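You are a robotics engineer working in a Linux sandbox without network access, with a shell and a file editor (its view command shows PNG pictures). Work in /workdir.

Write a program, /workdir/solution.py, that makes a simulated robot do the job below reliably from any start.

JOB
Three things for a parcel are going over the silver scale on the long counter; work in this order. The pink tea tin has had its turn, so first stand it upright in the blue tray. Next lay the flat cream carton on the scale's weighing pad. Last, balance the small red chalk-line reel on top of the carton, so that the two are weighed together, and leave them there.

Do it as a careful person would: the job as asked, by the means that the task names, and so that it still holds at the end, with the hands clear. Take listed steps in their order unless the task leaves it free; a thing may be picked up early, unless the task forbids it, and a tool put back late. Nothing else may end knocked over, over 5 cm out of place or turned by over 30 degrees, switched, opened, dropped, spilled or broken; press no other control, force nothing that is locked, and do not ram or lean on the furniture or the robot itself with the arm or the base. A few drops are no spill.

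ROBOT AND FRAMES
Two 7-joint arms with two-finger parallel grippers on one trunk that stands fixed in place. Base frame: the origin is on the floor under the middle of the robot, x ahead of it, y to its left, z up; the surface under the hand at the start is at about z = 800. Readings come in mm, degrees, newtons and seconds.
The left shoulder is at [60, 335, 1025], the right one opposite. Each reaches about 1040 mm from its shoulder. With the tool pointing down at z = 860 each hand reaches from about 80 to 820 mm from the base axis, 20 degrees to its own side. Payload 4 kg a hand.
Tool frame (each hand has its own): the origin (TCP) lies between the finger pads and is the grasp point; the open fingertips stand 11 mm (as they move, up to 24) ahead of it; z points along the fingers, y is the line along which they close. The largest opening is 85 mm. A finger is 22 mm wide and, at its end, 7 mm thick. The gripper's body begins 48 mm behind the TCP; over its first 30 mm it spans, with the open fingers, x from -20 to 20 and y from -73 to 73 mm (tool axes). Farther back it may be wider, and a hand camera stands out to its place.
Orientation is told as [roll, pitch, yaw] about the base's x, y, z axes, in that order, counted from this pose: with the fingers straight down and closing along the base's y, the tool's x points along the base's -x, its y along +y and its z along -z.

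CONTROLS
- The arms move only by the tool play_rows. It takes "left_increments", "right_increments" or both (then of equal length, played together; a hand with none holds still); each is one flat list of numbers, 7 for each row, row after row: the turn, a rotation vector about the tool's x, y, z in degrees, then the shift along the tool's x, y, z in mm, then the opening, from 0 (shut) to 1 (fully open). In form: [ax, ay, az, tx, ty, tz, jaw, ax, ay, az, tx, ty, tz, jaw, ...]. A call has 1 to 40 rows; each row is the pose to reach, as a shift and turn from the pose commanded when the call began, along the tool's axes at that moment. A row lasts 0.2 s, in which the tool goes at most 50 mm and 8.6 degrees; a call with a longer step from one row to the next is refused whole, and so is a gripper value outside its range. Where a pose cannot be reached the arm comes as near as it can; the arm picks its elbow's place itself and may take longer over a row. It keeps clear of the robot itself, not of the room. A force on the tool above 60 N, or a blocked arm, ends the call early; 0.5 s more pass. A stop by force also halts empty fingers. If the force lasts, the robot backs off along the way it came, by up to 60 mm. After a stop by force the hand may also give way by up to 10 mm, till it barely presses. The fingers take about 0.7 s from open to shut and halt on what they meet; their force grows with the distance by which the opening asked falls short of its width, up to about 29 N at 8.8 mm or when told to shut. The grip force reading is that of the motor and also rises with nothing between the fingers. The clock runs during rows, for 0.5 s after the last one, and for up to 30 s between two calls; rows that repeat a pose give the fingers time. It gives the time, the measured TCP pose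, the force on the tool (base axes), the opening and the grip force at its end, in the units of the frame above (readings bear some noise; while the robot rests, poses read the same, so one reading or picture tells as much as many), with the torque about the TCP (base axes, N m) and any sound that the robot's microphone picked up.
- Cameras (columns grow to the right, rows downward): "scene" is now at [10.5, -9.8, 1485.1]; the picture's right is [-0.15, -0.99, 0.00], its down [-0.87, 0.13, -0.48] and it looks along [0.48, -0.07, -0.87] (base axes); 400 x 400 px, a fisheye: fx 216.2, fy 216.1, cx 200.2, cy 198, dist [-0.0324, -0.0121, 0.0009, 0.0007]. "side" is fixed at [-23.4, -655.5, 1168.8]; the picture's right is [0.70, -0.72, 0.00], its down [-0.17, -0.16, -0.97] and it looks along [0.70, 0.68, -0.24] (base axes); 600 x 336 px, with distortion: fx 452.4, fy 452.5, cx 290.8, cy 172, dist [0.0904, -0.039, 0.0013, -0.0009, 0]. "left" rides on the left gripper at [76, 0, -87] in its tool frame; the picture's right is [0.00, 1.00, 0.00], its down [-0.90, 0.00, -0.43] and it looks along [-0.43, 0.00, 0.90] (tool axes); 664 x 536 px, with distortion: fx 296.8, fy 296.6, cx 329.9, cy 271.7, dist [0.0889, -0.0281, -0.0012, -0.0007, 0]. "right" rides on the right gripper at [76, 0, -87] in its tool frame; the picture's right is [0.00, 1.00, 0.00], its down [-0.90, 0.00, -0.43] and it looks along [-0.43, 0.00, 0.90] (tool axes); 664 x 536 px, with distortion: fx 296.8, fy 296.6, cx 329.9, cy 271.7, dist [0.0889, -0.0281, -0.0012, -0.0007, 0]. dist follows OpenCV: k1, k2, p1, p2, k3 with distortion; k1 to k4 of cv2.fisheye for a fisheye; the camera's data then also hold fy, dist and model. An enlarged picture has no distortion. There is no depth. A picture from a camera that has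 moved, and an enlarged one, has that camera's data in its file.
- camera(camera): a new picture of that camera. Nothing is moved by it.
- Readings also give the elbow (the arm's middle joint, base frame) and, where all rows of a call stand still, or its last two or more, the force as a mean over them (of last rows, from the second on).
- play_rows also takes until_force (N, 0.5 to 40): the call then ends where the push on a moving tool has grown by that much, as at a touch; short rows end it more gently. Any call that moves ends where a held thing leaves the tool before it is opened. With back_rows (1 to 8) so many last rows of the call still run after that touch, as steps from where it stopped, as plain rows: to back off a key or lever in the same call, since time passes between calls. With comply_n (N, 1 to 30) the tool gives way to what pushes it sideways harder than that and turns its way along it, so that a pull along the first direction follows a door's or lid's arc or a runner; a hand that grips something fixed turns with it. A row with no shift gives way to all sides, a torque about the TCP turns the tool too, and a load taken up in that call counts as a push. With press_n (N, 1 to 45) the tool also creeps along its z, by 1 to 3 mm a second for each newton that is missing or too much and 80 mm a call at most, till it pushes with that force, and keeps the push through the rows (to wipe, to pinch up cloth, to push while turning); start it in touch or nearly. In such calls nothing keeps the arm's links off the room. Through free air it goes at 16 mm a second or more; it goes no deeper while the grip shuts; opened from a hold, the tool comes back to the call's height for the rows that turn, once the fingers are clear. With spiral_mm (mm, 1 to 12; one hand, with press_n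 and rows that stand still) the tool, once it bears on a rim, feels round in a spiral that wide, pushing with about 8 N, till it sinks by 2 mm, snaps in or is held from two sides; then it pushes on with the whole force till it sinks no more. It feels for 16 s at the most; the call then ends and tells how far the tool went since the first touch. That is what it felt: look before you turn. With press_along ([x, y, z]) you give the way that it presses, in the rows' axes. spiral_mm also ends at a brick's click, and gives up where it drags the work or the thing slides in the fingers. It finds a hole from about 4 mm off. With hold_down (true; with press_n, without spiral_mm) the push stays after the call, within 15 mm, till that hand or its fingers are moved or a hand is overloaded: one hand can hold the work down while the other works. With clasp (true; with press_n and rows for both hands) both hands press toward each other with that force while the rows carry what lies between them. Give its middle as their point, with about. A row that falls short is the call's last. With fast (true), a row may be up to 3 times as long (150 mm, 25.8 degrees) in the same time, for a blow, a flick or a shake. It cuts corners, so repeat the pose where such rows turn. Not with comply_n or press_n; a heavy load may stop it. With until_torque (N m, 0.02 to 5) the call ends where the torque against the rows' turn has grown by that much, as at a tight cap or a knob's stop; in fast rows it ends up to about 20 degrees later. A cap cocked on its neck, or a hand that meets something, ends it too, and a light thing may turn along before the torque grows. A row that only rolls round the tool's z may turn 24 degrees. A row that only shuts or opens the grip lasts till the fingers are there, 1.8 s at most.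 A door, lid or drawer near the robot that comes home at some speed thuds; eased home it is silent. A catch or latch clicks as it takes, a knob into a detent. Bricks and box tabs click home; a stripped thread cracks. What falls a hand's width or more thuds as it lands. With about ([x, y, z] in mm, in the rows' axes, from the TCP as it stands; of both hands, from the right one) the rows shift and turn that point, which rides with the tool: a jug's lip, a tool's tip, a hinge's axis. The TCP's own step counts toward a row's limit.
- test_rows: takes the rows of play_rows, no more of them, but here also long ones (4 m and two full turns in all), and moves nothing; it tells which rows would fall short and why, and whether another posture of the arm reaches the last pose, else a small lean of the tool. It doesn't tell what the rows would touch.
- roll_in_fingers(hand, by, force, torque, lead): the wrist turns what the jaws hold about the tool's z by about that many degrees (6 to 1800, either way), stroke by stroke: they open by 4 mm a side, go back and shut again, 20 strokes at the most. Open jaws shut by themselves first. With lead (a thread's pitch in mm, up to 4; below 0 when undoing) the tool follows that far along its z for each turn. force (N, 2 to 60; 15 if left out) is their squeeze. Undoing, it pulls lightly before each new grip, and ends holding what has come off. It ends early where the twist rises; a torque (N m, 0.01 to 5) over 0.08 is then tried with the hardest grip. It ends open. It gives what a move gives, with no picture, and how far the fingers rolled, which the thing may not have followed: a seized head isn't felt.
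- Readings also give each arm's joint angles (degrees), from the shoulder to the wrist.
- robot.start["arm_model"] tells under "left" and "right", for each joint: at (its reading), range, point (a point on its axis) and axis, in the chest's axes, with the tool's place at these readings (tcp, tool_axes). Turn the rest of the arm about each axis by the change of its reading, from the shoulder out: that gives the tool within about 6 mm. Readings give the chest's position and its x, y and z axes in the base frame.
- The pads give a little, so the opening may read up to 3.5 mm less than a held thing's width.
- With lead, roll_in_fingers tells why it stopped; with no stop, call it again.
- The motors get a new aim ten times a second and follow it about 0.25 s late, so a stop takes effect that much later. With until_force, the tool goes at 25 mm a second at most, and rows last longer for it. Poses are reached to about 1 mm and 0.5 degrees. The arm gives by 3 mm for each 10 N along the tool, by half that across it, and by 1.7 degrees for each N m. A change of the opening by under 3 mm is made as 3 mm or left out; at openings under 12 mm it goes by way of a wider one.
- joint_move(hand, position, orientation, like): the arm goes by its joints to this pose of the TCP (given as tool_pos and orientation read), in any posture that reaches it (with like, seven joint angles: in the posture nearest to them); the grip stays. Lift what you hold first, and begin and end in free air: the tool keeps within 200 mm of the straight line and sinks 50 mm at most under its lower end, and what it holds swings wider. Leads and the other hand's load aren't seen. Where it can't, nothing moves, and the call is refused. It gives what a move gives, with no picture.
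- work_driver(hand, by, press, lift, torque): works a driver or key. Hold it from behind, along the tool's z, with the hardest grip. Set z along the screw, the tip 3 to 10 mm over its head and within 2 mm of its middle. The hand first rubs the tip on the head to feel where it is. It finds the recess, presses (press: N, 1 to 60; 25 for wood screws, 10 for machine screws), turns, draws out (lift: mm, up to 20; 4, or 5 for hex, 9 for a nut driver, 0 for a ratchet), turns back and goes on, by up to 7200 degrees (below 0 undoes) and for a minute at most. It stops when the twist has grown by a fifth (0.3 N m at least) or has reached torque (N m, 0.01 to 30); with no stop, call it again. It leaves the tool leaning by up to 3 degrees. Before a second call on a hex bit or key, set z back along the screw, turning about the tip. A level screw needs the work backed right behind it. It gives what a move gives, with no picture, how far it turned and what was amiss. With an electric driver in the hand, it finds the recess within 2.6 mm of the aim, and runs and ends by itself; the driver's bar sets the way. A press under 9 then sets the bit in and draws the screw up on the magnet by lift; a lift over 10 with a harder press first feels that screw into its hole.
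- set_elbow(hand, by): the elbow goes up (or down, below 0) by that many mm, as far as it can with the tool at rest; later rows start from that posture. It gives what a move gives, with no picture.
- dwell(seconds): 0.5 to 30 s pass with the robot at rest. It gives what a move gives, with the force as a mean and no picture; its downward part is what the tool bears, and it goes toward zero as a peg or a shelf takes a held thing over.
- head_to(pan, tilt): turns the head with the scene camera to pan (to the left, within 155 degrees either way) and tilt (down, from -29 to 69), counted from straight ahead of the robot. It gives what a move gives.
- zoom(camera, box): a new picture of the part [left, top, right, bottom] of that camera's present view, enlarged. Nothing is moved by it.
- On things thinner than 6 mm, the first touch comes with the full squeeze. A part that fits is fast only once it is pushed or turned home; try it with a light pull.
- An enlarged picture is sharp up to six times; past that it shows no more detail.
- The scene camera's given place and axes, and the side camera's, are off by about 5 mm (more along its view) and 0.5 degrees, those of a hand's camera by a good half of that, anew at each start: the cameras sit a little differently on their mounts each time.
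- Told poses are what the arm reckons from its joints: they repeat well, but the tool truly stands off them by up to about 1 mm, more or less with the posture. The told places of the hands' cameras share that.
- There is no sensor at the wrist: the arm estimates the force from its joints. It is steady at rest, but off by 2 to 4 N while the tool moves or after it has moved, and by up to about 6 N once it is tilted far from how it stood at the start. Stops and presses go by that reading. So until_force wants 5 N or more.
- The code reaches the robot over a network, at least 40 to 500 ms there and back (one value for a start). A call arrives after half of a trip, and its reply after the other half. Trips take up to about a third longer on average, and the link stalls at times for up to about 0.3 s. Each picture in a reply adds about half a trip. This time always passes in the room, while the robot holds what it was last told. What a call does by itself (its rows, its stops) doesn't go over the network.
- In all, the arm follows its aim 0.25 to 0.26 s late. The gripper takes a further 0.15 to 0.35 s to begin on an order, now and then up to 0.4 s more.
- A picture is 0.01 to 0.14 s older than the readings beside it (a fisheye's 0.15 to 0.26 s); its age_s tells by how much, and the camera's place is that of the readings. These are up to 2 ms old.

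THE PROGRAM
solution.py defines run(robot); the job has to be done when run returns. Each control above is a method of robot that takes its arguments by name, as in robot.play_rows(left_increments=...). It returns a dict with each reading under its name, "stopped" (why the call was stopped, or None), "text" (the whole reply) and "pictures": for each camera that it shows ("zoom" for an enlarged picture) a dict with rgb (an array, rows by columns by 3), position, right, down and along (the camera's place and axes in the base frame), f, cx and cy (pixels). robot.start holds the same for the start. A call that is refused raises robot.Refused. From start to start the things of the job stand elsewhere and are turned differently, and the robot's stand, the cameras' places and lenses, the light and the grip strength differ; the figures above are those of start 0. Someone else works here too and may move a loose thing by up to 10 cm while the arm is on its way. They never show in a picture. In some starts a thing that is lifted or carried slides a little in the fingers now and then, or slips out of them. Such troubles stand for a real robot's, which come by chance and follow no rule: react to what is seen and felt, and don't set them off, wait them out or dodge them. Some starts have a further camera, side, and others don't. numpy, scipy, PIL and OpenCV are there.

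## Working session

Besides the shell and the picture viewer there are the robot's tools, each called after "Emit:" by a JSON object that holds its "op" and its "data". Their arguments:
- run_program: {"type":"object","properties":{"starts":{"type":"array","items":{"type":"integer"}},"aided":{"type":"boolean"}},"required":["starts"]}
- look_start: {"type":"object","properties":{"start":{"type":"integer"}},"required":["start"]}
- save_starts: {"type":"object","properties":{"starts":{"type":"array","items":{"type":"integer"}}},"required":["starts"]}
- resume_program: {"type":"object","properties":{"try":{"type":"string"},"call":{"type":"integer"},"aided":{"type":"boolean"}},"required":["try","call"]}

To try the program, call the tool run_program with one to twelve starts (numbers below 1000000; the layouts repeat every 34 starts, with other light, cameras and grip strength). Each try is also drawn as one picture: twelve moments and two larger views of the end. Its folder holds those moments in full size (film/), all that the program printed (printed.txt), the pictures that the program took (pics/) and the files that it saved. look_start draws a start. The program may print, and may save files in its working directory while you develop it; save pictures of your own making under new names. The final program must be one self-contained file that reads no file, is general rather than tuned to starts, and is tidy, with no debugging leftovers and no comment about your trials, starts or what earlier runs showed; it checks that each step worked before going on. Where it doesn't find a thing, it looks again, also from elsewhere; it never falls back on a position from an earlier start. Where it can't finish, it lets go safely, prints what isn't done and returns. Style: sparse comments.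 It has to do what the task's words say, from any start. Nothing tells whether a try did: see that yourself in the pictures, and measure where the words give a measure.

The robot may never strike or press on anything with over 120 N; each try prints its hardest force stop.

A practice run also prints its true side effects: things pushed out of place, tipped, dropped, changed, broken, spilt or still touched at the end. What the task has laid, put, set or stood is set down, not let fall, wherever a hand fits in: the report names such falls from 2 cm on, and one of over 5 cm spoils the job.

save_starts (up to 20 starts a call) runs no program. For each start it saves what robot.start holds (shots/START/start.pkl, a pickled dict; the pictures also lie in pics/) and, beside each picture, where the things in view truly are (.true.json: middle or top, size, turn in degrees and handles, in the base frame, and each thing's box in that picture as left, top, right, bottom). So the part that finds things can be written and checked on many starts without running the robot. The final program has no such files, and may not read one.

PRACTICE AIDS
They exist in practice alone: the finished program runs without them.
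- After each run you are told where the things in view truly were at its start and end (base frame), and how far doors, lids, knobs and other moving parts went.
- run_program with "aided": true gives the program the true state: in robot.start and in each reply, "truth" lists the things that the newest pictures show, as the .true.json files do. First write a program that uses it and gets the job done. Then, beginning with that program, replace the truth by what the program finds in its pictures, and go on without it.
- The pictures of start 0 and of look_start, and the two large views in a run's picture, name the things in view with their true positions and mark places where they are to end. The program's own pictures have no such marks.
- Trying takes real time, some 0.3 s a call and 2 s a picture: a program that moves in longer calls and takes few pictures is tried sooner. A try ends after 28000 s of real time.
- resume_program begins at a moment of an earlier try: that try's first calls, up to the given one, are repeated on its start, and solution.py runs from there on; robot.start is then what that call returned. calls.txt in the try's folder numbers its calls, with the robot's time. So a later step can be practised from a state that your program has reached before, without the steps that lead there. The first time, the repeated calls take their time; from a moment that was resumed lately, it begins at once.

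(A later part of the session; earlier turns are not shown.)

```bash
cd /workdir && sed -n 420,1100p src/main.py; cat src/hook.py
```

```text
    return top - PAD_FROM_MIDDLE * ends[int(np.argmax(shares))]


def free_spot(view, tray, yaw):
    """The place on the tray's floor where the tin, turned by yaw, has the most room, and that room."""
    step = 2.0
    floor = grid(at_height(tray.centre, TRAY_FLOOR + 6), tray.axes, np.array(TRAY.size[:2]) / 2 - 5, step)
    taken = (view.sample(view.match(blue), view.project(floor)) <= 0).astype(np.uint8)
    taken = cv2.morphologyEx(taken, cv2.MORPH_OPEN, np.ones((4, 4), np.uint8))
    taken[[0, -1]] = taken[:, [0, -1]] = 1
    room = cv2.distanceTransform(1 - taken, cv2.DIST_L2, 5) * step
    offsets = grid(np.zeros(3), tray.axes, (TIN_WIDTH, TIN_WIDTH), step) @ turn("z", yaw)
    footprint = (np.abs(offsets).max(-1) <= TIN_WIDTH / 2) & (np.linalg.norm(offsets, axis=-1) <= 0.65 * TIN_WIDTH)
    room = cv2.erode(room, footprint.astype(np.uint8))
    off_middle = np.linalg.norm((floor - tray.centre)[..., :2], axis=-1)
    cell = np.unravel_index((room - 0.1 * off_middle).argmax(), room.shape)
    return at_height(floor[cell], TRAY_FLOOR), room[cell]


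# ---------------------------------------------------------------- arms

class Arm:
    """One arm. Its tool always closes along a level line, so yaw and lean tell its attitude."""

    def __init__(self, robot, side, readings):
        self.robot, self.side, self.readings = robot, side, readings
        model = robot.start["arm_model"][side]
        shoulder, elbow, wrist = np.array(model["point"])[[1, 3, 5]]
        self.shoulder = shoulder + robot.start["chest position"]
        self.span = np.linalg.norm(elbow - shoulder) + np.linalg.norm(wrist - elbow)
        self.hand_length = np.linalg.norm(model["tcp"] - wrist)
        self.opening = FULL_OPENING
        self.camera_error = np.zeros(3)
        self.aimed_yaw = 0.0
        self.held_width = None

    @property
    def position(self):
        return np.array(self.readings[self.side + "_tool_pos"], float)

    @property
    def tool(self):
        return self.position, turn("xyz", self.readings[self.side + "_orientation"]) @ TOOL_DOWN

    @property
    def yaw(self):
        closing = self.tool[1][:, 1]
        return self.aimed_yaw + wrap(np.degrees(np.arctan2(-closing[0], closing[1])) - self.aimed_yaw)

    @property
    def lean(self):
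        fingers = self.tool[1][:, 2]
        return np.degrees(np.arctan2(fingers @ ahead(self.yaw), -fingers[2]))

    @property
    def width(self):
        return self.readings[self.side + "_gripper_width"]

    @property
    def holding(self):
        return self.held_width is not None and self.opening + 1.5 < self.width < self.held_width + 4

    def slack(self, position, yaw, lean):
        """How much farther the arm could stretch at this pose."""
        wrist = position - self.hand_length * attitude(yaw, lean)[:, 2]
        return self.span - np.linalg.norm(wrist - self.shoulder)

    def can_turn_to(self, position, yaw):
        """Whether the last joint stays well inside its range."""
        x, y = (position - self.shoulder)[:2]
        return -290 <= yaw - np.degrees(np.arctan2(y, x)) <= -22

    def play(self, rows, **options):
        reply = self.robot.play_rows(**{self.side + "_increments": [float(v) for v in np.ravel(rows)]}, **options)
        self.readings.update(reply)
        return reply["stopped"]

    def move(self, position, yaw=None, lean=None, step=30.0, touch=None):
        """A straight move. With touch (N) it ends early at a contact, and then returns True."""
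        start = np.array([*self.position, self.yaw, self.lean])
        goal = np.array([*position, start[3] if yaw is None else yaw, start[4] if lean is None else lean])
        count = max(np.linalg.norm((goal - start)[:3]) / step, np.abs(goal - start)[3:].sum() / 5, 1)
        legs = int(np.ceil(count / 32))
        shares = np.linspace(0, 1, int(np.ceil(count / legs)) + 1)[1:]
        if touch is None:
            shares = shares ** 2 * (3 - 2 * shares)
        for leg in range(legs):
            origin, axes = self.tool
            path = start + np.outer((leg + shares) / legs, goal - start)
            rows = [[*Rotation.from_matrix(axes.T @ attitude(*pose[3:])).as_rotvec(degrees=True),
                     *(pose[:3] - origin) @ axes, self.opening / FULL_OPENING] for pose in path]
            self.aimed_yaw = path[len(path) // 2, 3]
            stopped = self.play(rows, **({} if touch is None else {"until_force": touch}))
            if self.held_width is not None and not self.holding:
                raise Setback("it slipped out of the fingers")
            if stopped and touch is not None:
                return True
            if stopped:
                raise Setback(stopped)
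            if np.linalg.norm(self.position - path[-1, :3]) > 8 or abs(self.yaw - path[-1, 3]) > 5:
                raise Setback("the arm fell short of its aim")
        return False

    def move_near(self, position, yaw, lean=0.0):
        """A free move to this pose, drawn in toward the shoulder as far as the reach demands."""
        position = np.array(position, float)
        while self.slack(position, yaw, lean) < 25 and apart(position, self.shoulder) > 300:
            position[:2] += 0.02 * (self.shoulder - position)[:2]
        self.move(position, yaw, lean)

    def rise(self, height=TRAVEL):
        if self.position[2] < height - 10:
            self.move(self.position + min(50.0, height - self.position[2]) * UP, step=15)
        if self.position[2] < height - 10:
            self.move_near(at_height(self.position, height), self.yaw, self.lean)

    def lower_to_touch(self, depth):
        """Goes down till something bears. A stop counts only if it comes again at the same height."""
        end = self.position - depth * UP
        height = None
        while self.move(end, step=2.0, touch=5):
            if height is not None and height - self.position[2] < 2.5:
                return True
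            height = self.position[2]
        return False

    def set_jaws(self, opening):
        self.opening = min(opening, FULL_OPENING)
        self.play([[0, 0, 0, 0, 0, 0, self.opening / FULL_OPENING]] * 2)

    def grip(self, width, squeeze):
        self.set_jaws(width - squeeze)
        self.held_width = width
        if not self.holding:
            raise Setback("the fingers did not close on it")

    def release(self):
        self.held_width = None
        self.set_jaws(self.width + 16)

    def take_posture(self, pose):
        """Goes to a pose with the elbow up and the joints away from their limits."""
        try:
            reply = self.robot.joint_move(hand=self.side, position=[float(v) for v in pose[:3]],
                                          orientation=[0.0, float(pose[4]), float(pose[3])], like=ELBOW_UP)
            self.readings.update(reply)
            self.aimed_yaw = pose[3]
        except self.robot.Refused:
            self.move(pose[:3], *pose[3:])

    def look(self):
        picture = self.robot.camera(camera=self.side)["pictures"][self.side]
        return View(picture, self.tool, self.width, self.camera_error)

    def calibrate(self):
        """Corrects the camera's told place by where it sees the open fingers."""
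        view = self.look()
        view.clear = view.framed
        position, axes = self.tool
        seen = fit(view, Sighting(finger_pads(self.width), position, axes), (np.eye(3), []), (8, 6, 4, 2, 1.5))
        error = self.camera_error + (position - seen.centre) @ axes
        if seen.support < 0.4 or np.linalg.norm(error) > 14:
            return False
        self.camera_error = error
        return True


# ---------------------------------------------------------------- the job

@dataclass
class Grasp:
    yaw: float
    lean: float
    width: float
    margin: float
    along: float
    put_yaw: float

    def position(self, seen):
        """The TCP that has the fingertips just above the thing's underside."""
        fingers = attitude(self.yaw, self.lean)[:, 2]
        tip = seen.centre + self.along * seen.axes[:, 0] + 7 * at_height(fingers, 0)
        tip[2] += 2.5 + 6 * abs(np.sin(np.radians(self.lean))) - seen.thing.size[2] / 2
        return tip - fingertip(self.width) * fingers


class Job:
    def __init__(self, robot):
        readings = dict(robot.start)
        self.arm = Arm(robot, "right", readings)
        self.watcher = Arm(robot, "left", readings)
        self.last_seen = {}

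    def note(self, seen):
        if seen is not None:
            self.last_seen[seen.thing.name] = seen
        return seen

    def prepare(self):
        arm = self.arm
        self.visit(self.watcher, VIEWPOINTS["left"][0])
        arm.take_posture(VIEWPOINTS["right"][0])
        arm.set_jaws(FULL_OPENING)
        for pose in VIEWPOINTS["right"][1:3]:
            if arm.calibrate():
                break
            self.visit(arm, pose)

    def visit(self, arm, pose):
        try:
            arm.move_near(pose[:3], *pose[3:])
        except Setback:
            pass    # a picture from short of the viewpoint serves as well

    def search(self, arm, kinds):
        """Looks from where the hand is, then from each viewpoint in turn."""
        for pose in [None] + VIEWPOINTS[arm.side]:
            if pose is not None:
                arm.rise()
                self.visit(arm, pose)
            view = arm.look()
            seen = self.note(detect(view, kinds))
            if seen is not None:
                return view, seen
        raise Setback(f"the {kinds[0].name} is nowhere to be seen")

    def look_down_on(self, point, height=TRAVEL):
        arm = self.arm
        arm.rise()
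        yaw = arm.yaw if arm.can_turn_to(point, arm.yaw) else -90.0
        target = at_height(point, height)
        lean = max((0.0, 15.0, -15.0), key=lambda a: min(arm.slack(target, yaw, a), 30))
        arm.move_near(target, yaw, lean)
        return arm.look()

    def inspect(self, kinds):
        """Finds a small thing and measures it from right above."""
        seen = self.last_seen.get(kinds[0].name)
        for _ in range(4):
            if seen is None:
                _, seen = self.search(self.arm, kinds)
            view = self.look_down_on(seen.centre)
            aim, seen = seen, self.note(measure(view, kinds) or detect(view, kinds))
            if seen is not None and seen.quality >= 0.65 and apart(seen.centre, aim.centre) < 50:
                return view, seen
        raise Setback(f"the {kinds[0].name} cannot be made out")

    # The tin

    def find_tray(self, yaw):
        """The tray and a free spot in it, seen from above by the watching hand."""
        _, tray = self.search(self.watcher, [TRAY])
        self.visit(self.watcher, (410, np.clip(tray.centre[1] + 30, 280, 520), 1140, 10, 0))
        view, tray = self.search(self.watcher, [TRAY])
        spot, room = free_spot(view, tray, yaw)
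        if room < 5:
            raise Setback("the tray shows no room for the tin")
        return tray, spot

    def see_lid(self, expected):
        view = self.arm.look()
        lid = best_of([fit(view, expected, UPRIGHT)], 0.7) or detect(view, [LID], 0.7)
        if lid is None:
            raise Setback("the tin is not where it stood")
        return self.note(fit(view, lid, UPRIGHT, (4, 3)))

    def tin_grasp(self, lid):
        yaw = -90 + wrap(lid.yaw, 90)
        return lid.centre + (TIN_GRIP_HEIGHT - LID_ABOVE_FOOT) * UP - TIN_GRIP_SHORT * ahead(yaw), yaw

    def take_tin(self, lid):
        arm = self.arm
        arm.set_jaws(FULL_OPENING)
        grasp, yaw = self.tin_grasp(lid)
        arm.rise(grasp[2] + 110)
        arm.move(grasp - 100 * ahead(yaw) + 110 * UP, yaw, TIN_LEAN)
        lid = self.see_lid(lid)
        for _ in range(6):
            grasp, yaw = self.tin_grasp(lid)
            arm.move(grasp - TIN_STANDOFF * ahead(yaw), yaw, TIN_LEAN, step=20)
            before, lid = lid, self.see_lid(lid)
            if np.linalg.norm(lid.centre - before.centre) < 2 and not lid.moved_from(before):
                break
        else:
            raise Setback("the tin does not stand still")
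        grasp, yaw = self.tin_grasp(lid)
        if arm.move(grasp, yaw, TIN_LEAN, step=5, touch=10):
            raise Setback("the fingers met something beside the tin")
        between = in_hand(arm.look(), [lid])
        if between is None or apart(between.centre, lid.centre) > 8:
            raise Setback("the tin is not between the fingers")
        arm.grip(TIN_WIDTH, 12)
        return between

    def held_lid(self, expected):
        """The lid as it now sits in the hand: a tin that slides comes to hang by its lid, tilted."""
        view = self.arm.look()
        position, axes = view.tool
        hanging = Sighting(LID, position + axes @ (21, 0, 8), axes @ turn("y", 90))
        lid = in_hand(view, [expected, hanging])
        if lid is None:
            raise Setback("the tin is not seen in the hand")
        return lid

    def carry_tin(self, lid, foot, yaw):
        """Brings the tin's foot to this point, as upright as the wrist can hold it."""
        arm = self.arm
        lean = min(86.0, arm.lean + np.degrees(np.arcsin(lid.axes[:, 2] @ ahead(arm.yaw))))
        before = arm.tool
        turned = lid.carried(before, (np.zeros(3), attitude(yaw, lean)))
        position = foot - (turned.centre - LID_ABOVE_FOOT * turned.axes[:, 2])
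        position[2] += TIN_WIDTH / 2 * np.sin(np.radians(turned.tilt))
        arm.move(position, yaw, lean, step=20)
        return self.held_lid(lid.carried(before, arm.tool))

    def stand_tin_in_tray(self):
        arm = self.arm
        _, lid = self.search(arm, [LID])
        self.find_tray(lid.yaw)
        lid = self.take_tin(lid)
        clear = TRAY_RIM + 40   # room for the tin to sag in the fingers on its way over the rim
        lid = self.carry_tin(lid, at_height(lid.centre, clear), arm.yaw)
        waiting, waiting_yaw = at_height(lid.centre, clear), arm.yaw
        for _ in range(3):
            tray, spot = self.find_tray(waiting_yaw)
            yaw = next((waiting_yaw + by for by in (0, -10, 10, -20, 20, -30, -40)
                        if arm.slack(spot + 120 * UP, waiting_yaw + by, 86) > 35), None)
            if yaw is None:
                raise Setback("the tray is out of reach")
            lid = self.carry_tin(lid, at_height(spot, clear), yaw)
            now = best_of([fit(self.watcher.look(), tray)], 0.3)
            if now is not None and apart(now.centre, tray.centre) < 8 and abs(wrap(now.yaw - tray.yaw)) < 5:
                break
            lid = self.carry_tin(lid, waiting, waiting_yaw)
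        else:
            raise Setback("the tray does not stay in its place")
        lid = self.carry_tin(lid, spot + 35 * UP, yaw)
        lid = self.carry_tin(lid, spot + 22 * UP, yaw)
        if not arm.lower_to_touch(45):
            raise Setback("the tin found no floor")
        arm.release()
        self.back_off()
        lid = self.see_lid(Sighting(LID, spot + LID_ABOVE_FOOT * UP, turn("z", yaw)))
        standing = fit(arm.look(), lid, FREE, (5, 3, 2))
        arm.rise(TRAVEL + 40)
        inside = np.abs(tray.local(lid.centre)[:2]) < np.array(TRAY.size[:2]) / 2 - TIN_WIDTH / 2
        if standing.tilt > 5 or abs(lid.centre[2] - LID_ABOVE_FOOT - TRAY_FLOOR) > 7 or not inside.all():
            raise Setback("the tin does not stand upright on the tray's floor")
        self.visit(self.watcher, PARKED)
        arm.move(VIEWPOINTS["right"][2][:3], -90, 15)
        arm.take_posture(VIEWPOINTS["right"][0])

    def back_off(self):
        self.arm.move(self.arm.position - TIN_STANDOFF * ahead(self.arm.yaw), step=12)

    # The carton and the reel

    def find_pad(self):
        """The scale and the middle of its pad."""
        for height in (TRAVEL + 50, TRAVEL + 90, TRAVEL + 20):
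            _, scale = self.search(self.arm, [SCALE])
            view = self.look_down_on(scale.centre, height)
            scale = self.note(detect(view, [SCALE]))
            pad = scale and pad_of(view, scale)
            if pad is not None:
                return scale, pad
        raise Setback("the scale's pad cannot be made out")

    def plan_grasp(self, view, seen, goal, goal_yaw):
        """The grasp with the most room about it that the arm reaches both here and at the goal."""
        arm, size = self.arm, seen.thing.size
        around = cv2.dilate(view.silhouette(seen.points).astype(np.uint8), np.ones((9, 9), np.uint8)) == 0
        clutter = view.match(not_wood if seen.underside < PAD - 4 else cream_or_red) * around
        tin = self.last_seen[LID.name].centre
        shifts = (0.0, 25.0, -25.0) if size[0] > 100 else (0.0,)
        options = []
        for quarters, along, margin in product(range(-5, 3), shifts, (8.0, 5.0)):
            yaw, width = wrap(seen.yaw, 180) + 90 * quarters, size[1 - quarters % 2]
            if width + 2 * margin > FULL_OPENING or not arm.can_turn_to(seen.centre, yaw):
                continue
            axes, middle = turn("z", yaw), at_height(seen.centre + along * seen.axes[:, 0], seen.underside + 12)
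            side = (width / 2 + margin + 5) * axes[:, 1]
            crowding = 8 * sum(view.share(clutter, grid(middle + way * side, axes, (12, 6), 2)) for way in (1, -1))
            crowding += 1.5 * view.share(clutter, grid(middle + 80 * ahead(yaw), axes, (24, 45), 4))
            crowding += 1.0 * view.share(clutter, grid(middle, axes, (20, 75), 4))
            for lean, put_quarters in product((0.0, 8.0, -8.0, 16.0, -16.0, 24.0, -24.0), range(-4, 2)):
                grasp = Grasp(yaw, lean, width, margin, along, wrap(goal_yaw, 180) + 90 * put_quarters)
                slack = min(arm.slack(grasp.position(seen) + 60 * UP, yaw, lean),
                            arm.slack(goal + 70 * UP, grasp.put_yaw, lean))
                camera = goal + attitude(grasp.put_yaw, lean) @ (76, 0, -100)
                if slack < 10 or not arm.can_turn_to(goal, grasp.put_yaw) or apart(camera, tin) < 85:
                    continue
                cost = crowding + abs(lean) / 20 + abs(along) / 30 + (8 - margin) / 10 + max(0, 35 - slack) / 15
                cost += 0.4 * (quarters % 2) + 0.7 * ((quarters + put_quarters) % 2) + abs(grasp.put_yaw - yaw) / 400
                options.append((cost, grasp))
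        if not options:
            raise Setback(f"the {seen.thing.name} lies out of reach")
        return min(options, key=lambda option: option[0])[1]

    def close_in(self, seen, grasp):
        """Goes down in stages with a look at each. Returns the thing between the fingers, or None if it moved."""
        arm = self.arm
        height = np.ptp(seen.points[:, 2])
        freedom = LEVEL if seen.tilt < 1 else UPRIGHT
        arm.set_jaws(grasp.width + 2 * grasp.margin)
        arm.move_near(at_height(grasp.position(seen), TRAVEL), grasp.yaw, grasp.lean)
        for above in (height + 40, height + 5, 0):
            target = grasp.position(seen) + above * UP
            if arm.move(target, grasp.yaw, grasp.lean, *((20, None) if above > height + 5 else (4, 8))):
                if arm.position[2] - grasp.position(seen)[2] > seen.thing.size[2] - 12:
                    return None
                arm.move(arm.position + 2 * UP)
            now = best_of([fit(arm.look(), seen, freedom)], 0.45)
            if now is None or now.moved_from(seen):
                return None
            if above:
                grasp.yaw += wrap(now.yaw - seen.yaw)
                seen = self.note(now)
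        return now

    def pick_up(self, kinds, squeeze, goal, goal_yaw):
        for _ in range(6):
            view, seen = self.inspect(kinds)
            grasp = self.plan_grasp(view, seen, goal, goal_yaw)
            between = self.close_in(seen, grasp)
            if between is not None:
                self.arm.grip(grasp.width, squeeze)
                return between, grasp
        raise Setback(f"the {kinds[0].name} keeps getting away from the fingers")

    def carry(self, held, position, yaw):
        """Moves the hand and looks at how the held thing sits afterwards."""
        arm = self.arm
        before = arm.tool
        arm.move(position, yaw, step=20)
        view = arm.look()
        held = in_hand(view, [held.carried(before, arm.tool)])
        if held is None:
            raise Setback("it is not seen in the hand")
        return view, self.note(held)

    def put_on(self, held, grasp, base, goal):
        """Carries the held thing low to a goal on the sighted base, and sets it down by touch."""
        arm = self.arm
        level = goal[2] + 25

        def lift():
            return (level - held.points[:, 2].min()) * UP

        _, held = self.carry(held, arm.position + lift(), grasp.yaw)
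        yaw = grasp.put_yaw
        for _ in range(4):
            offset = turn("z", yaw - arm.yaw) @ (held.centre - arm.position)
            view, held = self.carry(held, at_height(goal - offset, arm.position[2]) + lift(), yaw)
            view.clear &= ~view.silhouette(held.points)
            now = fit(view, base, LEVEL, (10, 6, 4, 3))
            if now.support < 0.5 or now.visible < 0.15 or apart(now.centre, base.centre) > 10:
                raise Setback(f"the {base.thing.name} is no longer where it was")
            if apart(held.centre, goal) < 4:
                break
        if not arm.lower_to_touch(45):
            raise Setback(f"the {held.thing.name} found nothing to rest on")
        arm.release()
        arm.rise()

    def on_pad(self, carton, pad):
        return abs(carton.underside - PAD) < 6 and carton.tilt < 6 and apart(carton.centre, pad) < 20

    def lay_carton_on_pad(self):
        scale, pad = self.find_pad()
        held, grasp = self.pick_up([CARTON], 5, pad, scale.yaw + 90)
        self.put_on(held, grasp, scale, pad)
        _, carton = self.inspect([CARTON])
        if not self.on_pad(carton, pad):
            raise Setback("the carton does not lie flat on the pad")

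    def balance_reel_on_carton(self):
        _, pad = self.find_pad()
        _, carton = self.inspect([LOADED_CARTON])
        if not self.on_pad(carton, pad):
            self.persist(self.lay_carton_on_pad)
            _, carton = self.inspect([LOADED_CARTON])
        top = at_height(carton.centre, CARTON_TOP)
        held, grasp = self.pick_up(REEL_ANY_WAY_UP, 10, top, carton.yaw)
        self.put_on(held, grasp, replace(carton, thing=CARTON), top)
        _, reel = self.inspect(REEL_ANY_WAY_UP)
        _, carton = self.inspect([LOADED_CARTON])
        if not self.on_pad(carton, pad) or apart(reel.centre, carton.centre) > 12 or reel.underside < PAD + 9:
            raise Setback("the reel does not rest on the carton")

    # Recovery

    def let_go(self):
        """Sets down whatever is still held, and draws the hand clear."""
        arm = self.arm
        try:
            if arm.holding:
                arm.lower_to_touch(arm.position[2] - COUNTER - 15)
        except Setback:
            pass
        if arm.held_width is not None:
            arm.held_width, width = None, arm.held_width
            arm.set_jaws(width + 16)
        try:
            if arm.lean > 45 and arm.position[2] < TRAVEL + 20:
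                self.back_off()
            arm.rise(TRAVEL + 40)
        except Setback:
            pass

    def persist(self, step, tries=5):
        for _ in range(tries):
            try:
                return step()
            except Setback as setback:
                reason = setback
                print(f"{step.__name__.replace('_', ' ')}: {reason}")
                self.let_go()
        raise Unfinished(reason)


def run(robot):
    job = Job(robot)
    steps = [job.prepare, job.stand_tin_in_tray, job.lay_carton_on_pad, job.balance_reel_on_carton]
    try:
        while steps:
            job.persist(steps[0])
            steps.pop(0)
        job.visit(job.arm, (420, -200, 1070, -90, 0))
        print("Done: the tin stands in the tray, and the reel rests on the carton on the scale's pad.")
    except (Unfinished, robot.Refused) as reason:
        job.let_go()
        print(f"Stopped ({reason}). Not done: " + ", ".join(s.__name__.replace("_", " ") for s in steps))


# ======== development hook
import pickle as _pickle, sys as _sys, traceback as _tb
_LOG = []; _SHOTS = []; _T = {}
def _log(*a): _LOG.append(' '.join(str(x) for x in a))
def _stack(): return '<'.join(f.name for f in _tb.extract_stack()[:-2][::-1][:4] if not f.name.startswith('_'))
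_look = Arm.look
def _look2(self):
    rep = self.robot.camera(camera=self.side); pic = rep['pictures'][self.side]
    for t in rep.get('truth') or []:
        o = _T.get(t['name'])
        if o and t['name'] in ('tea tin','parts tray','small carton','chalk line reel','parts scale') and np.linalg.norm(np.array(o['centre'])-t['centre']) > 2.5: _log('      truth', t['name'], t['centre'], t['yaw'], t['tilt'])
        _T[t['name']] = t
    p = dict(pic); p['rgb'] = cv2.imencode('.png', pic['rgb'])[1]
    _SHOTS.append(dict(tag=_stack(), cam=self.side, pic=p, truth=dict(_T), pose=self.tool, width=self.width, err=self.camera_error.copy()))
    _log('  look', len(_SHOTS)-1, self.side, _stack())
    return View(pic, self.tool, self.width, self.camera_error)
Arm.look = _look2
_play = Arm.play
def _play2(self, rows, **o):
    st = _play(self, rows, **o); r = self.readings; s = self.side
    _log('%.1f' % r['clock'], s, self.position, round(self.yaw), round(self.lean), 'w', self.width, r[s+'_grasp_force'], 'F', r[s+'_ft_force'], [round(x) for x in r[s+'_joint angles']], (st or '')[:70], _stack())
    return st
Arm.play = _play2
def _show(s): return 'None' if s is None else '%s%s %s yaw %.1f tilt %.1f sup %.2f vis %.2f fill %.2f' % (s.thing.name, '' if s.thing.name != 'reel' else s.thing.size, s.centre.round(1), s.yaw, s.tilt, s.support, s.visible, s.fill)
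def _wrapf(name):
    f = globals()[name]
    def g(*a, **k):
        r = f(*a, **k)
        if name != 'fit' or _tb.extract_stack()[-2].name not in ('resting', '<genexpr>'): _log('    ', name, _show(r) if r is None or isinstance(r, Sighting) else r)
        return r
    globals()[name] = g
for _n in ('fit', 'detect', 'measure', 'in_hand', 'pad_of', 'free_spot'): _wrapf(_n)
_plan = Job.plan_grasp
def _plan2(self, *a):
    g = _plan(self, *a); _log('    ', g); return g
Job.plan_grasp = _plan2
_print = print
def print(*a): _log('#####', *a); _print(*a)
_run = run
def run(robot):
    try: _run(robot)
    finally:
        open('log.txt', 'w').write('\n'.join(_LOG)+'\n'); _pickle.dump(_SHOTS, open('shots.pkl', 'wb'))
```

```bash
cd /workdir && sed -i 's/axes @ (21, 0, 8)/axes @ (21, 0, 13)/' src/main.py && cat src/main.py src/hook.py > solution.py && python -c "import ast;ast.parse(open('solution.py').read())" && cat ev.py ds.py mont.py tab.py
```

```text
from ds import *; from mont import mont
import sys,time
sys.path.insert(0,'src')
from main import *
NAMES={'tea tin':'lid','tray':'parts tray','scale':'parts scale','carton':'small carton','reel':'chalk line reel'}
def tpose(th,T):
    t=T[NAMES[th.name]]; c=np.array(t['centre']); yaw=t['yaw']
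    if th.name=='scale': c[2]=818-th.size[2]/2; yaw+=90
    return c,yaw
def mkview(s,err=None): 
    v=View(s['pic'],s['pose'],s['width'],s.get('err',np.zeros(3)) if err is None else err); v.rgb=cv2.undistort(s['pic']['rgb'],v.lens,np.array(s['pic']['dist'],float)); return v
def draw(v,sg,im,col=(0,255,0)):
    for part in sg.thing.parts:
        for p in outline(v,part,sg.centre,sg.axes)[1]: cv2.circle(im,(int(round(p[0])),int(round(p[1]))),1,col,-1)
def bgr(v): return np.ascontiguousarray(v.rgb[...,::-1])
def show(s): return 'None' if s is None else '%s%s %s yaw %.1f tilt %.1f sup %.2f vis %.2f fill %.2f q %.2f' % (s.thing.name, '' if s.thing.name != 'reel' else s.thing.size, s.centre.round(1), s.yaw, s.tilt, s.support, s.visible, s.fill,s.quality)
import pickle,cv2,glob,numpy as np
def load(d):
    S=pickle.load(open(d+'/shots.pkl','rb'))
    for s in S: s['pic']['rgb']=cv2.imdecode(s['pic']['rgb'],1); s['dir']=d
    return S
from tab import truth
def starts(cams=('left','right'),rng=None):
    out=[]
    for d in sorted(glob.glob('shots/*'),key=lambda x:int(x.split('/')[1])):
        s=int(d.split('/')[1])
        if rng is not None and s not in rng: continue
        D=pickle.load(open(d+'/start.pkl','rb'))
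        for c in cams:
            from scipy.spatial.transform import Rotation as Rot
            pose=(np.array(D[c+'_tool_pos']),Rot.from_euler('xyz',D[c+'_orientation'],degrees=True).as_matrix()@np.diag([-1.,1,-1]))
            out.append(dict(tag='start',cam=c,pic=D['pictures'][c],truth=truth(s),dir=d,pose=pose,width=85.))
    return out
def runs(pat='runs/004_*'):
    return [s for d in sorted(glob.glob(pat)) for s in load(d)]
def proj(p,P):
    M=np.array([p['right'],p['down'],p['along']]); Q=(np.asarray(P,float)-p['position'])@M.T
    K=np.array([[p['f'],0,p['cx']],[0,p['fy'],p['cy']],[0,0,1]])
    return cv2.projectPoints(Q.reshape(-1,1,3),np.zeros(3),np.zeros(3),K,np.array(p['dist'],float))[0].reshape(-1,2)
import cv2,numpy as np,sys,os
def mont(files,out,cols=3,scale=0.75,labels=None):
    ims=[]
    for i,f in enumerate(files):
        im=cv2.imread(f) if isinstance(f,str) else f
        W,H=int(664*scale),int(536*scale)
        k=min(W/im.shape[1],H/im.shape[0])
        im=cv2.resize(im,None,fx=k,fy=k,interpolation=cv2.INTER_AREA)
        c=np.zeros((H,W,3),np.uint8); c[:im.shape[0],:im.shape[1]]=im[:H,:W]
        cv2.putText(c,labels[i] if labels else (os.path.basename(f)[:-4] if isinstance(f,str) else str(i)),(5,20),0,0.6,(0,255,255),2)
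        ims.append(c)
    while len(ims)%cols: ims.append(np.zeros_like(ims[0]))
    cv2.imwrite(out,np.vstack([np.hstack(ims[i:i+cols]) for i in range(0,len(ims),cols)]))
if __name__=='__main__':
    mont(sys.argv[2:],sys.argv[1])
import json,glob,pickle,sys
def truth(s):
    T={}
    for f in glob.glob(f'shots/{s}/pics/*.true.json'):
        for t in json.load(open(f))['things']: T[t['name']]=t
    return T
if __name__=='__main__':
  for s in range(int(sys.argv[1]),int(sys.argv[2])):
    T=truth(s); d=pickle.load(open(f'shots/{s}/start.pkl','rb'))
    print('==',s,d['left_tool_pos'],d['right_tool_pos'],d['left_orientation'],d['right_orientation'],d['chest position'],d['head pan, tilt'],list(d['pictures']))
    for n in sorted(T):
        t=T[n]
        if 'size' in t: print('   ',n,t.get('centre',t.get('top')),t['size'],t['yaw'],t.get('tilt'),t.get('foot_top_z'))
```

Emit:
{"op": "run_program", "data": {"starts": [0], "aided": true}}

```text
start 0: the program ran to its end; ended at 144 s after 108 calls; force stops 0; side effects: none; picture: runs/005_start0/film.png
truly, at the start (base frame, mm): tea tin middle [498.0, 43.0, 874.0], turned -90.0 degrees; parts tray middle [480.0, 263.0, 820.0], turned 0.0 degrees; small carton middle [699.0, -212.0, 809.0], turned -21.0 degrees; parts scale pan top [498.0, 43.0, 818.0], turned -90.0 degrees; chalk line reel middle [517.0, -151.0, 813.0], turned 15.0 degrees; lid middle [498.0, 43.0, 925.0], turned -90.0 degrees; parts scale tare button middle [394.0, -12.0, 819.0], slid to -0.0 (shut 0.0, open 2.0); concealed hinge arm middle [444.0, 231.0, 811.0], turned to -0.0 degrees (shut 0.0, open 100.0); concealed hinge middle [397.0, 232.0, 810.0], turned -2.0 degrees; parts scale middle [480.0, 43.0, 809.0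], turned -90.0 degrees; disc sander switch middle [426.0, -470.0, 871.0], slid to 0.0 (shut 0.0, open 12.0); disc sander middle [423.0, -464.0, 856.0], turned -58.0 degrees
truly, at the end (base frame, mm): tea tin middle [539.0, 261.0, 860.0], turned -89.0 degrees; parts tray middle [480.0, 263.0, 820.0], turned 0.0 degrees; small carton middle [500.0, 45.0, 827.0], turned -89.0 degrees; parts scale pan top [498.0, 43.0, 818.0], turned -90.0 degrees; chalk line reel middle [500.0, 44.0, 849.0], turned 90.0 degrees; parts scale tare button middle [394.0, -12.0, 819.0], slid to -0.0 (shut 0.0, open 2.0); disc sander switch middle [426.0, -470.0, 871.0], slid to 0.0 (shut 0.0, open 12.0); disc sander middle [423.0, -464.0, 856.0], turned -58.0 degrees; lid middle [539.0, 261.0, 911.0], turned -89.0 degrees; parts scale middle [480.0, 43.0, 809.0], turned -90.0 degrees; wad of brown packing middle [570.0, 700.0, 870.0], turned -90.0 degrees; concealed hinge middle [397.0, 232.0, 810.0], turned -2.0 degrees; concealed hinge arm middle [444.0, 231.0, 811.0], turned to -0.0 degrees (shut 0.0, open 100.0)
truly, parts that move: parts scale tare button slides from 0 (shut) to 2 (open) mm: -0 at the start, -0 to -0 on the way, -0 at the end; concealed hinge arm turns from 0 (shut) to 100 (open) degrees: -0 at the start, -0 to -0 on the way, -0 at the end; disc sander switch slides from 0 (shut) to 12 (open) mm: 0 at the start, 0 to 0 on the way, 0 at the end
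Done: the tin stands in the tray, and the reel rests on the carton on the scale's pad.
```

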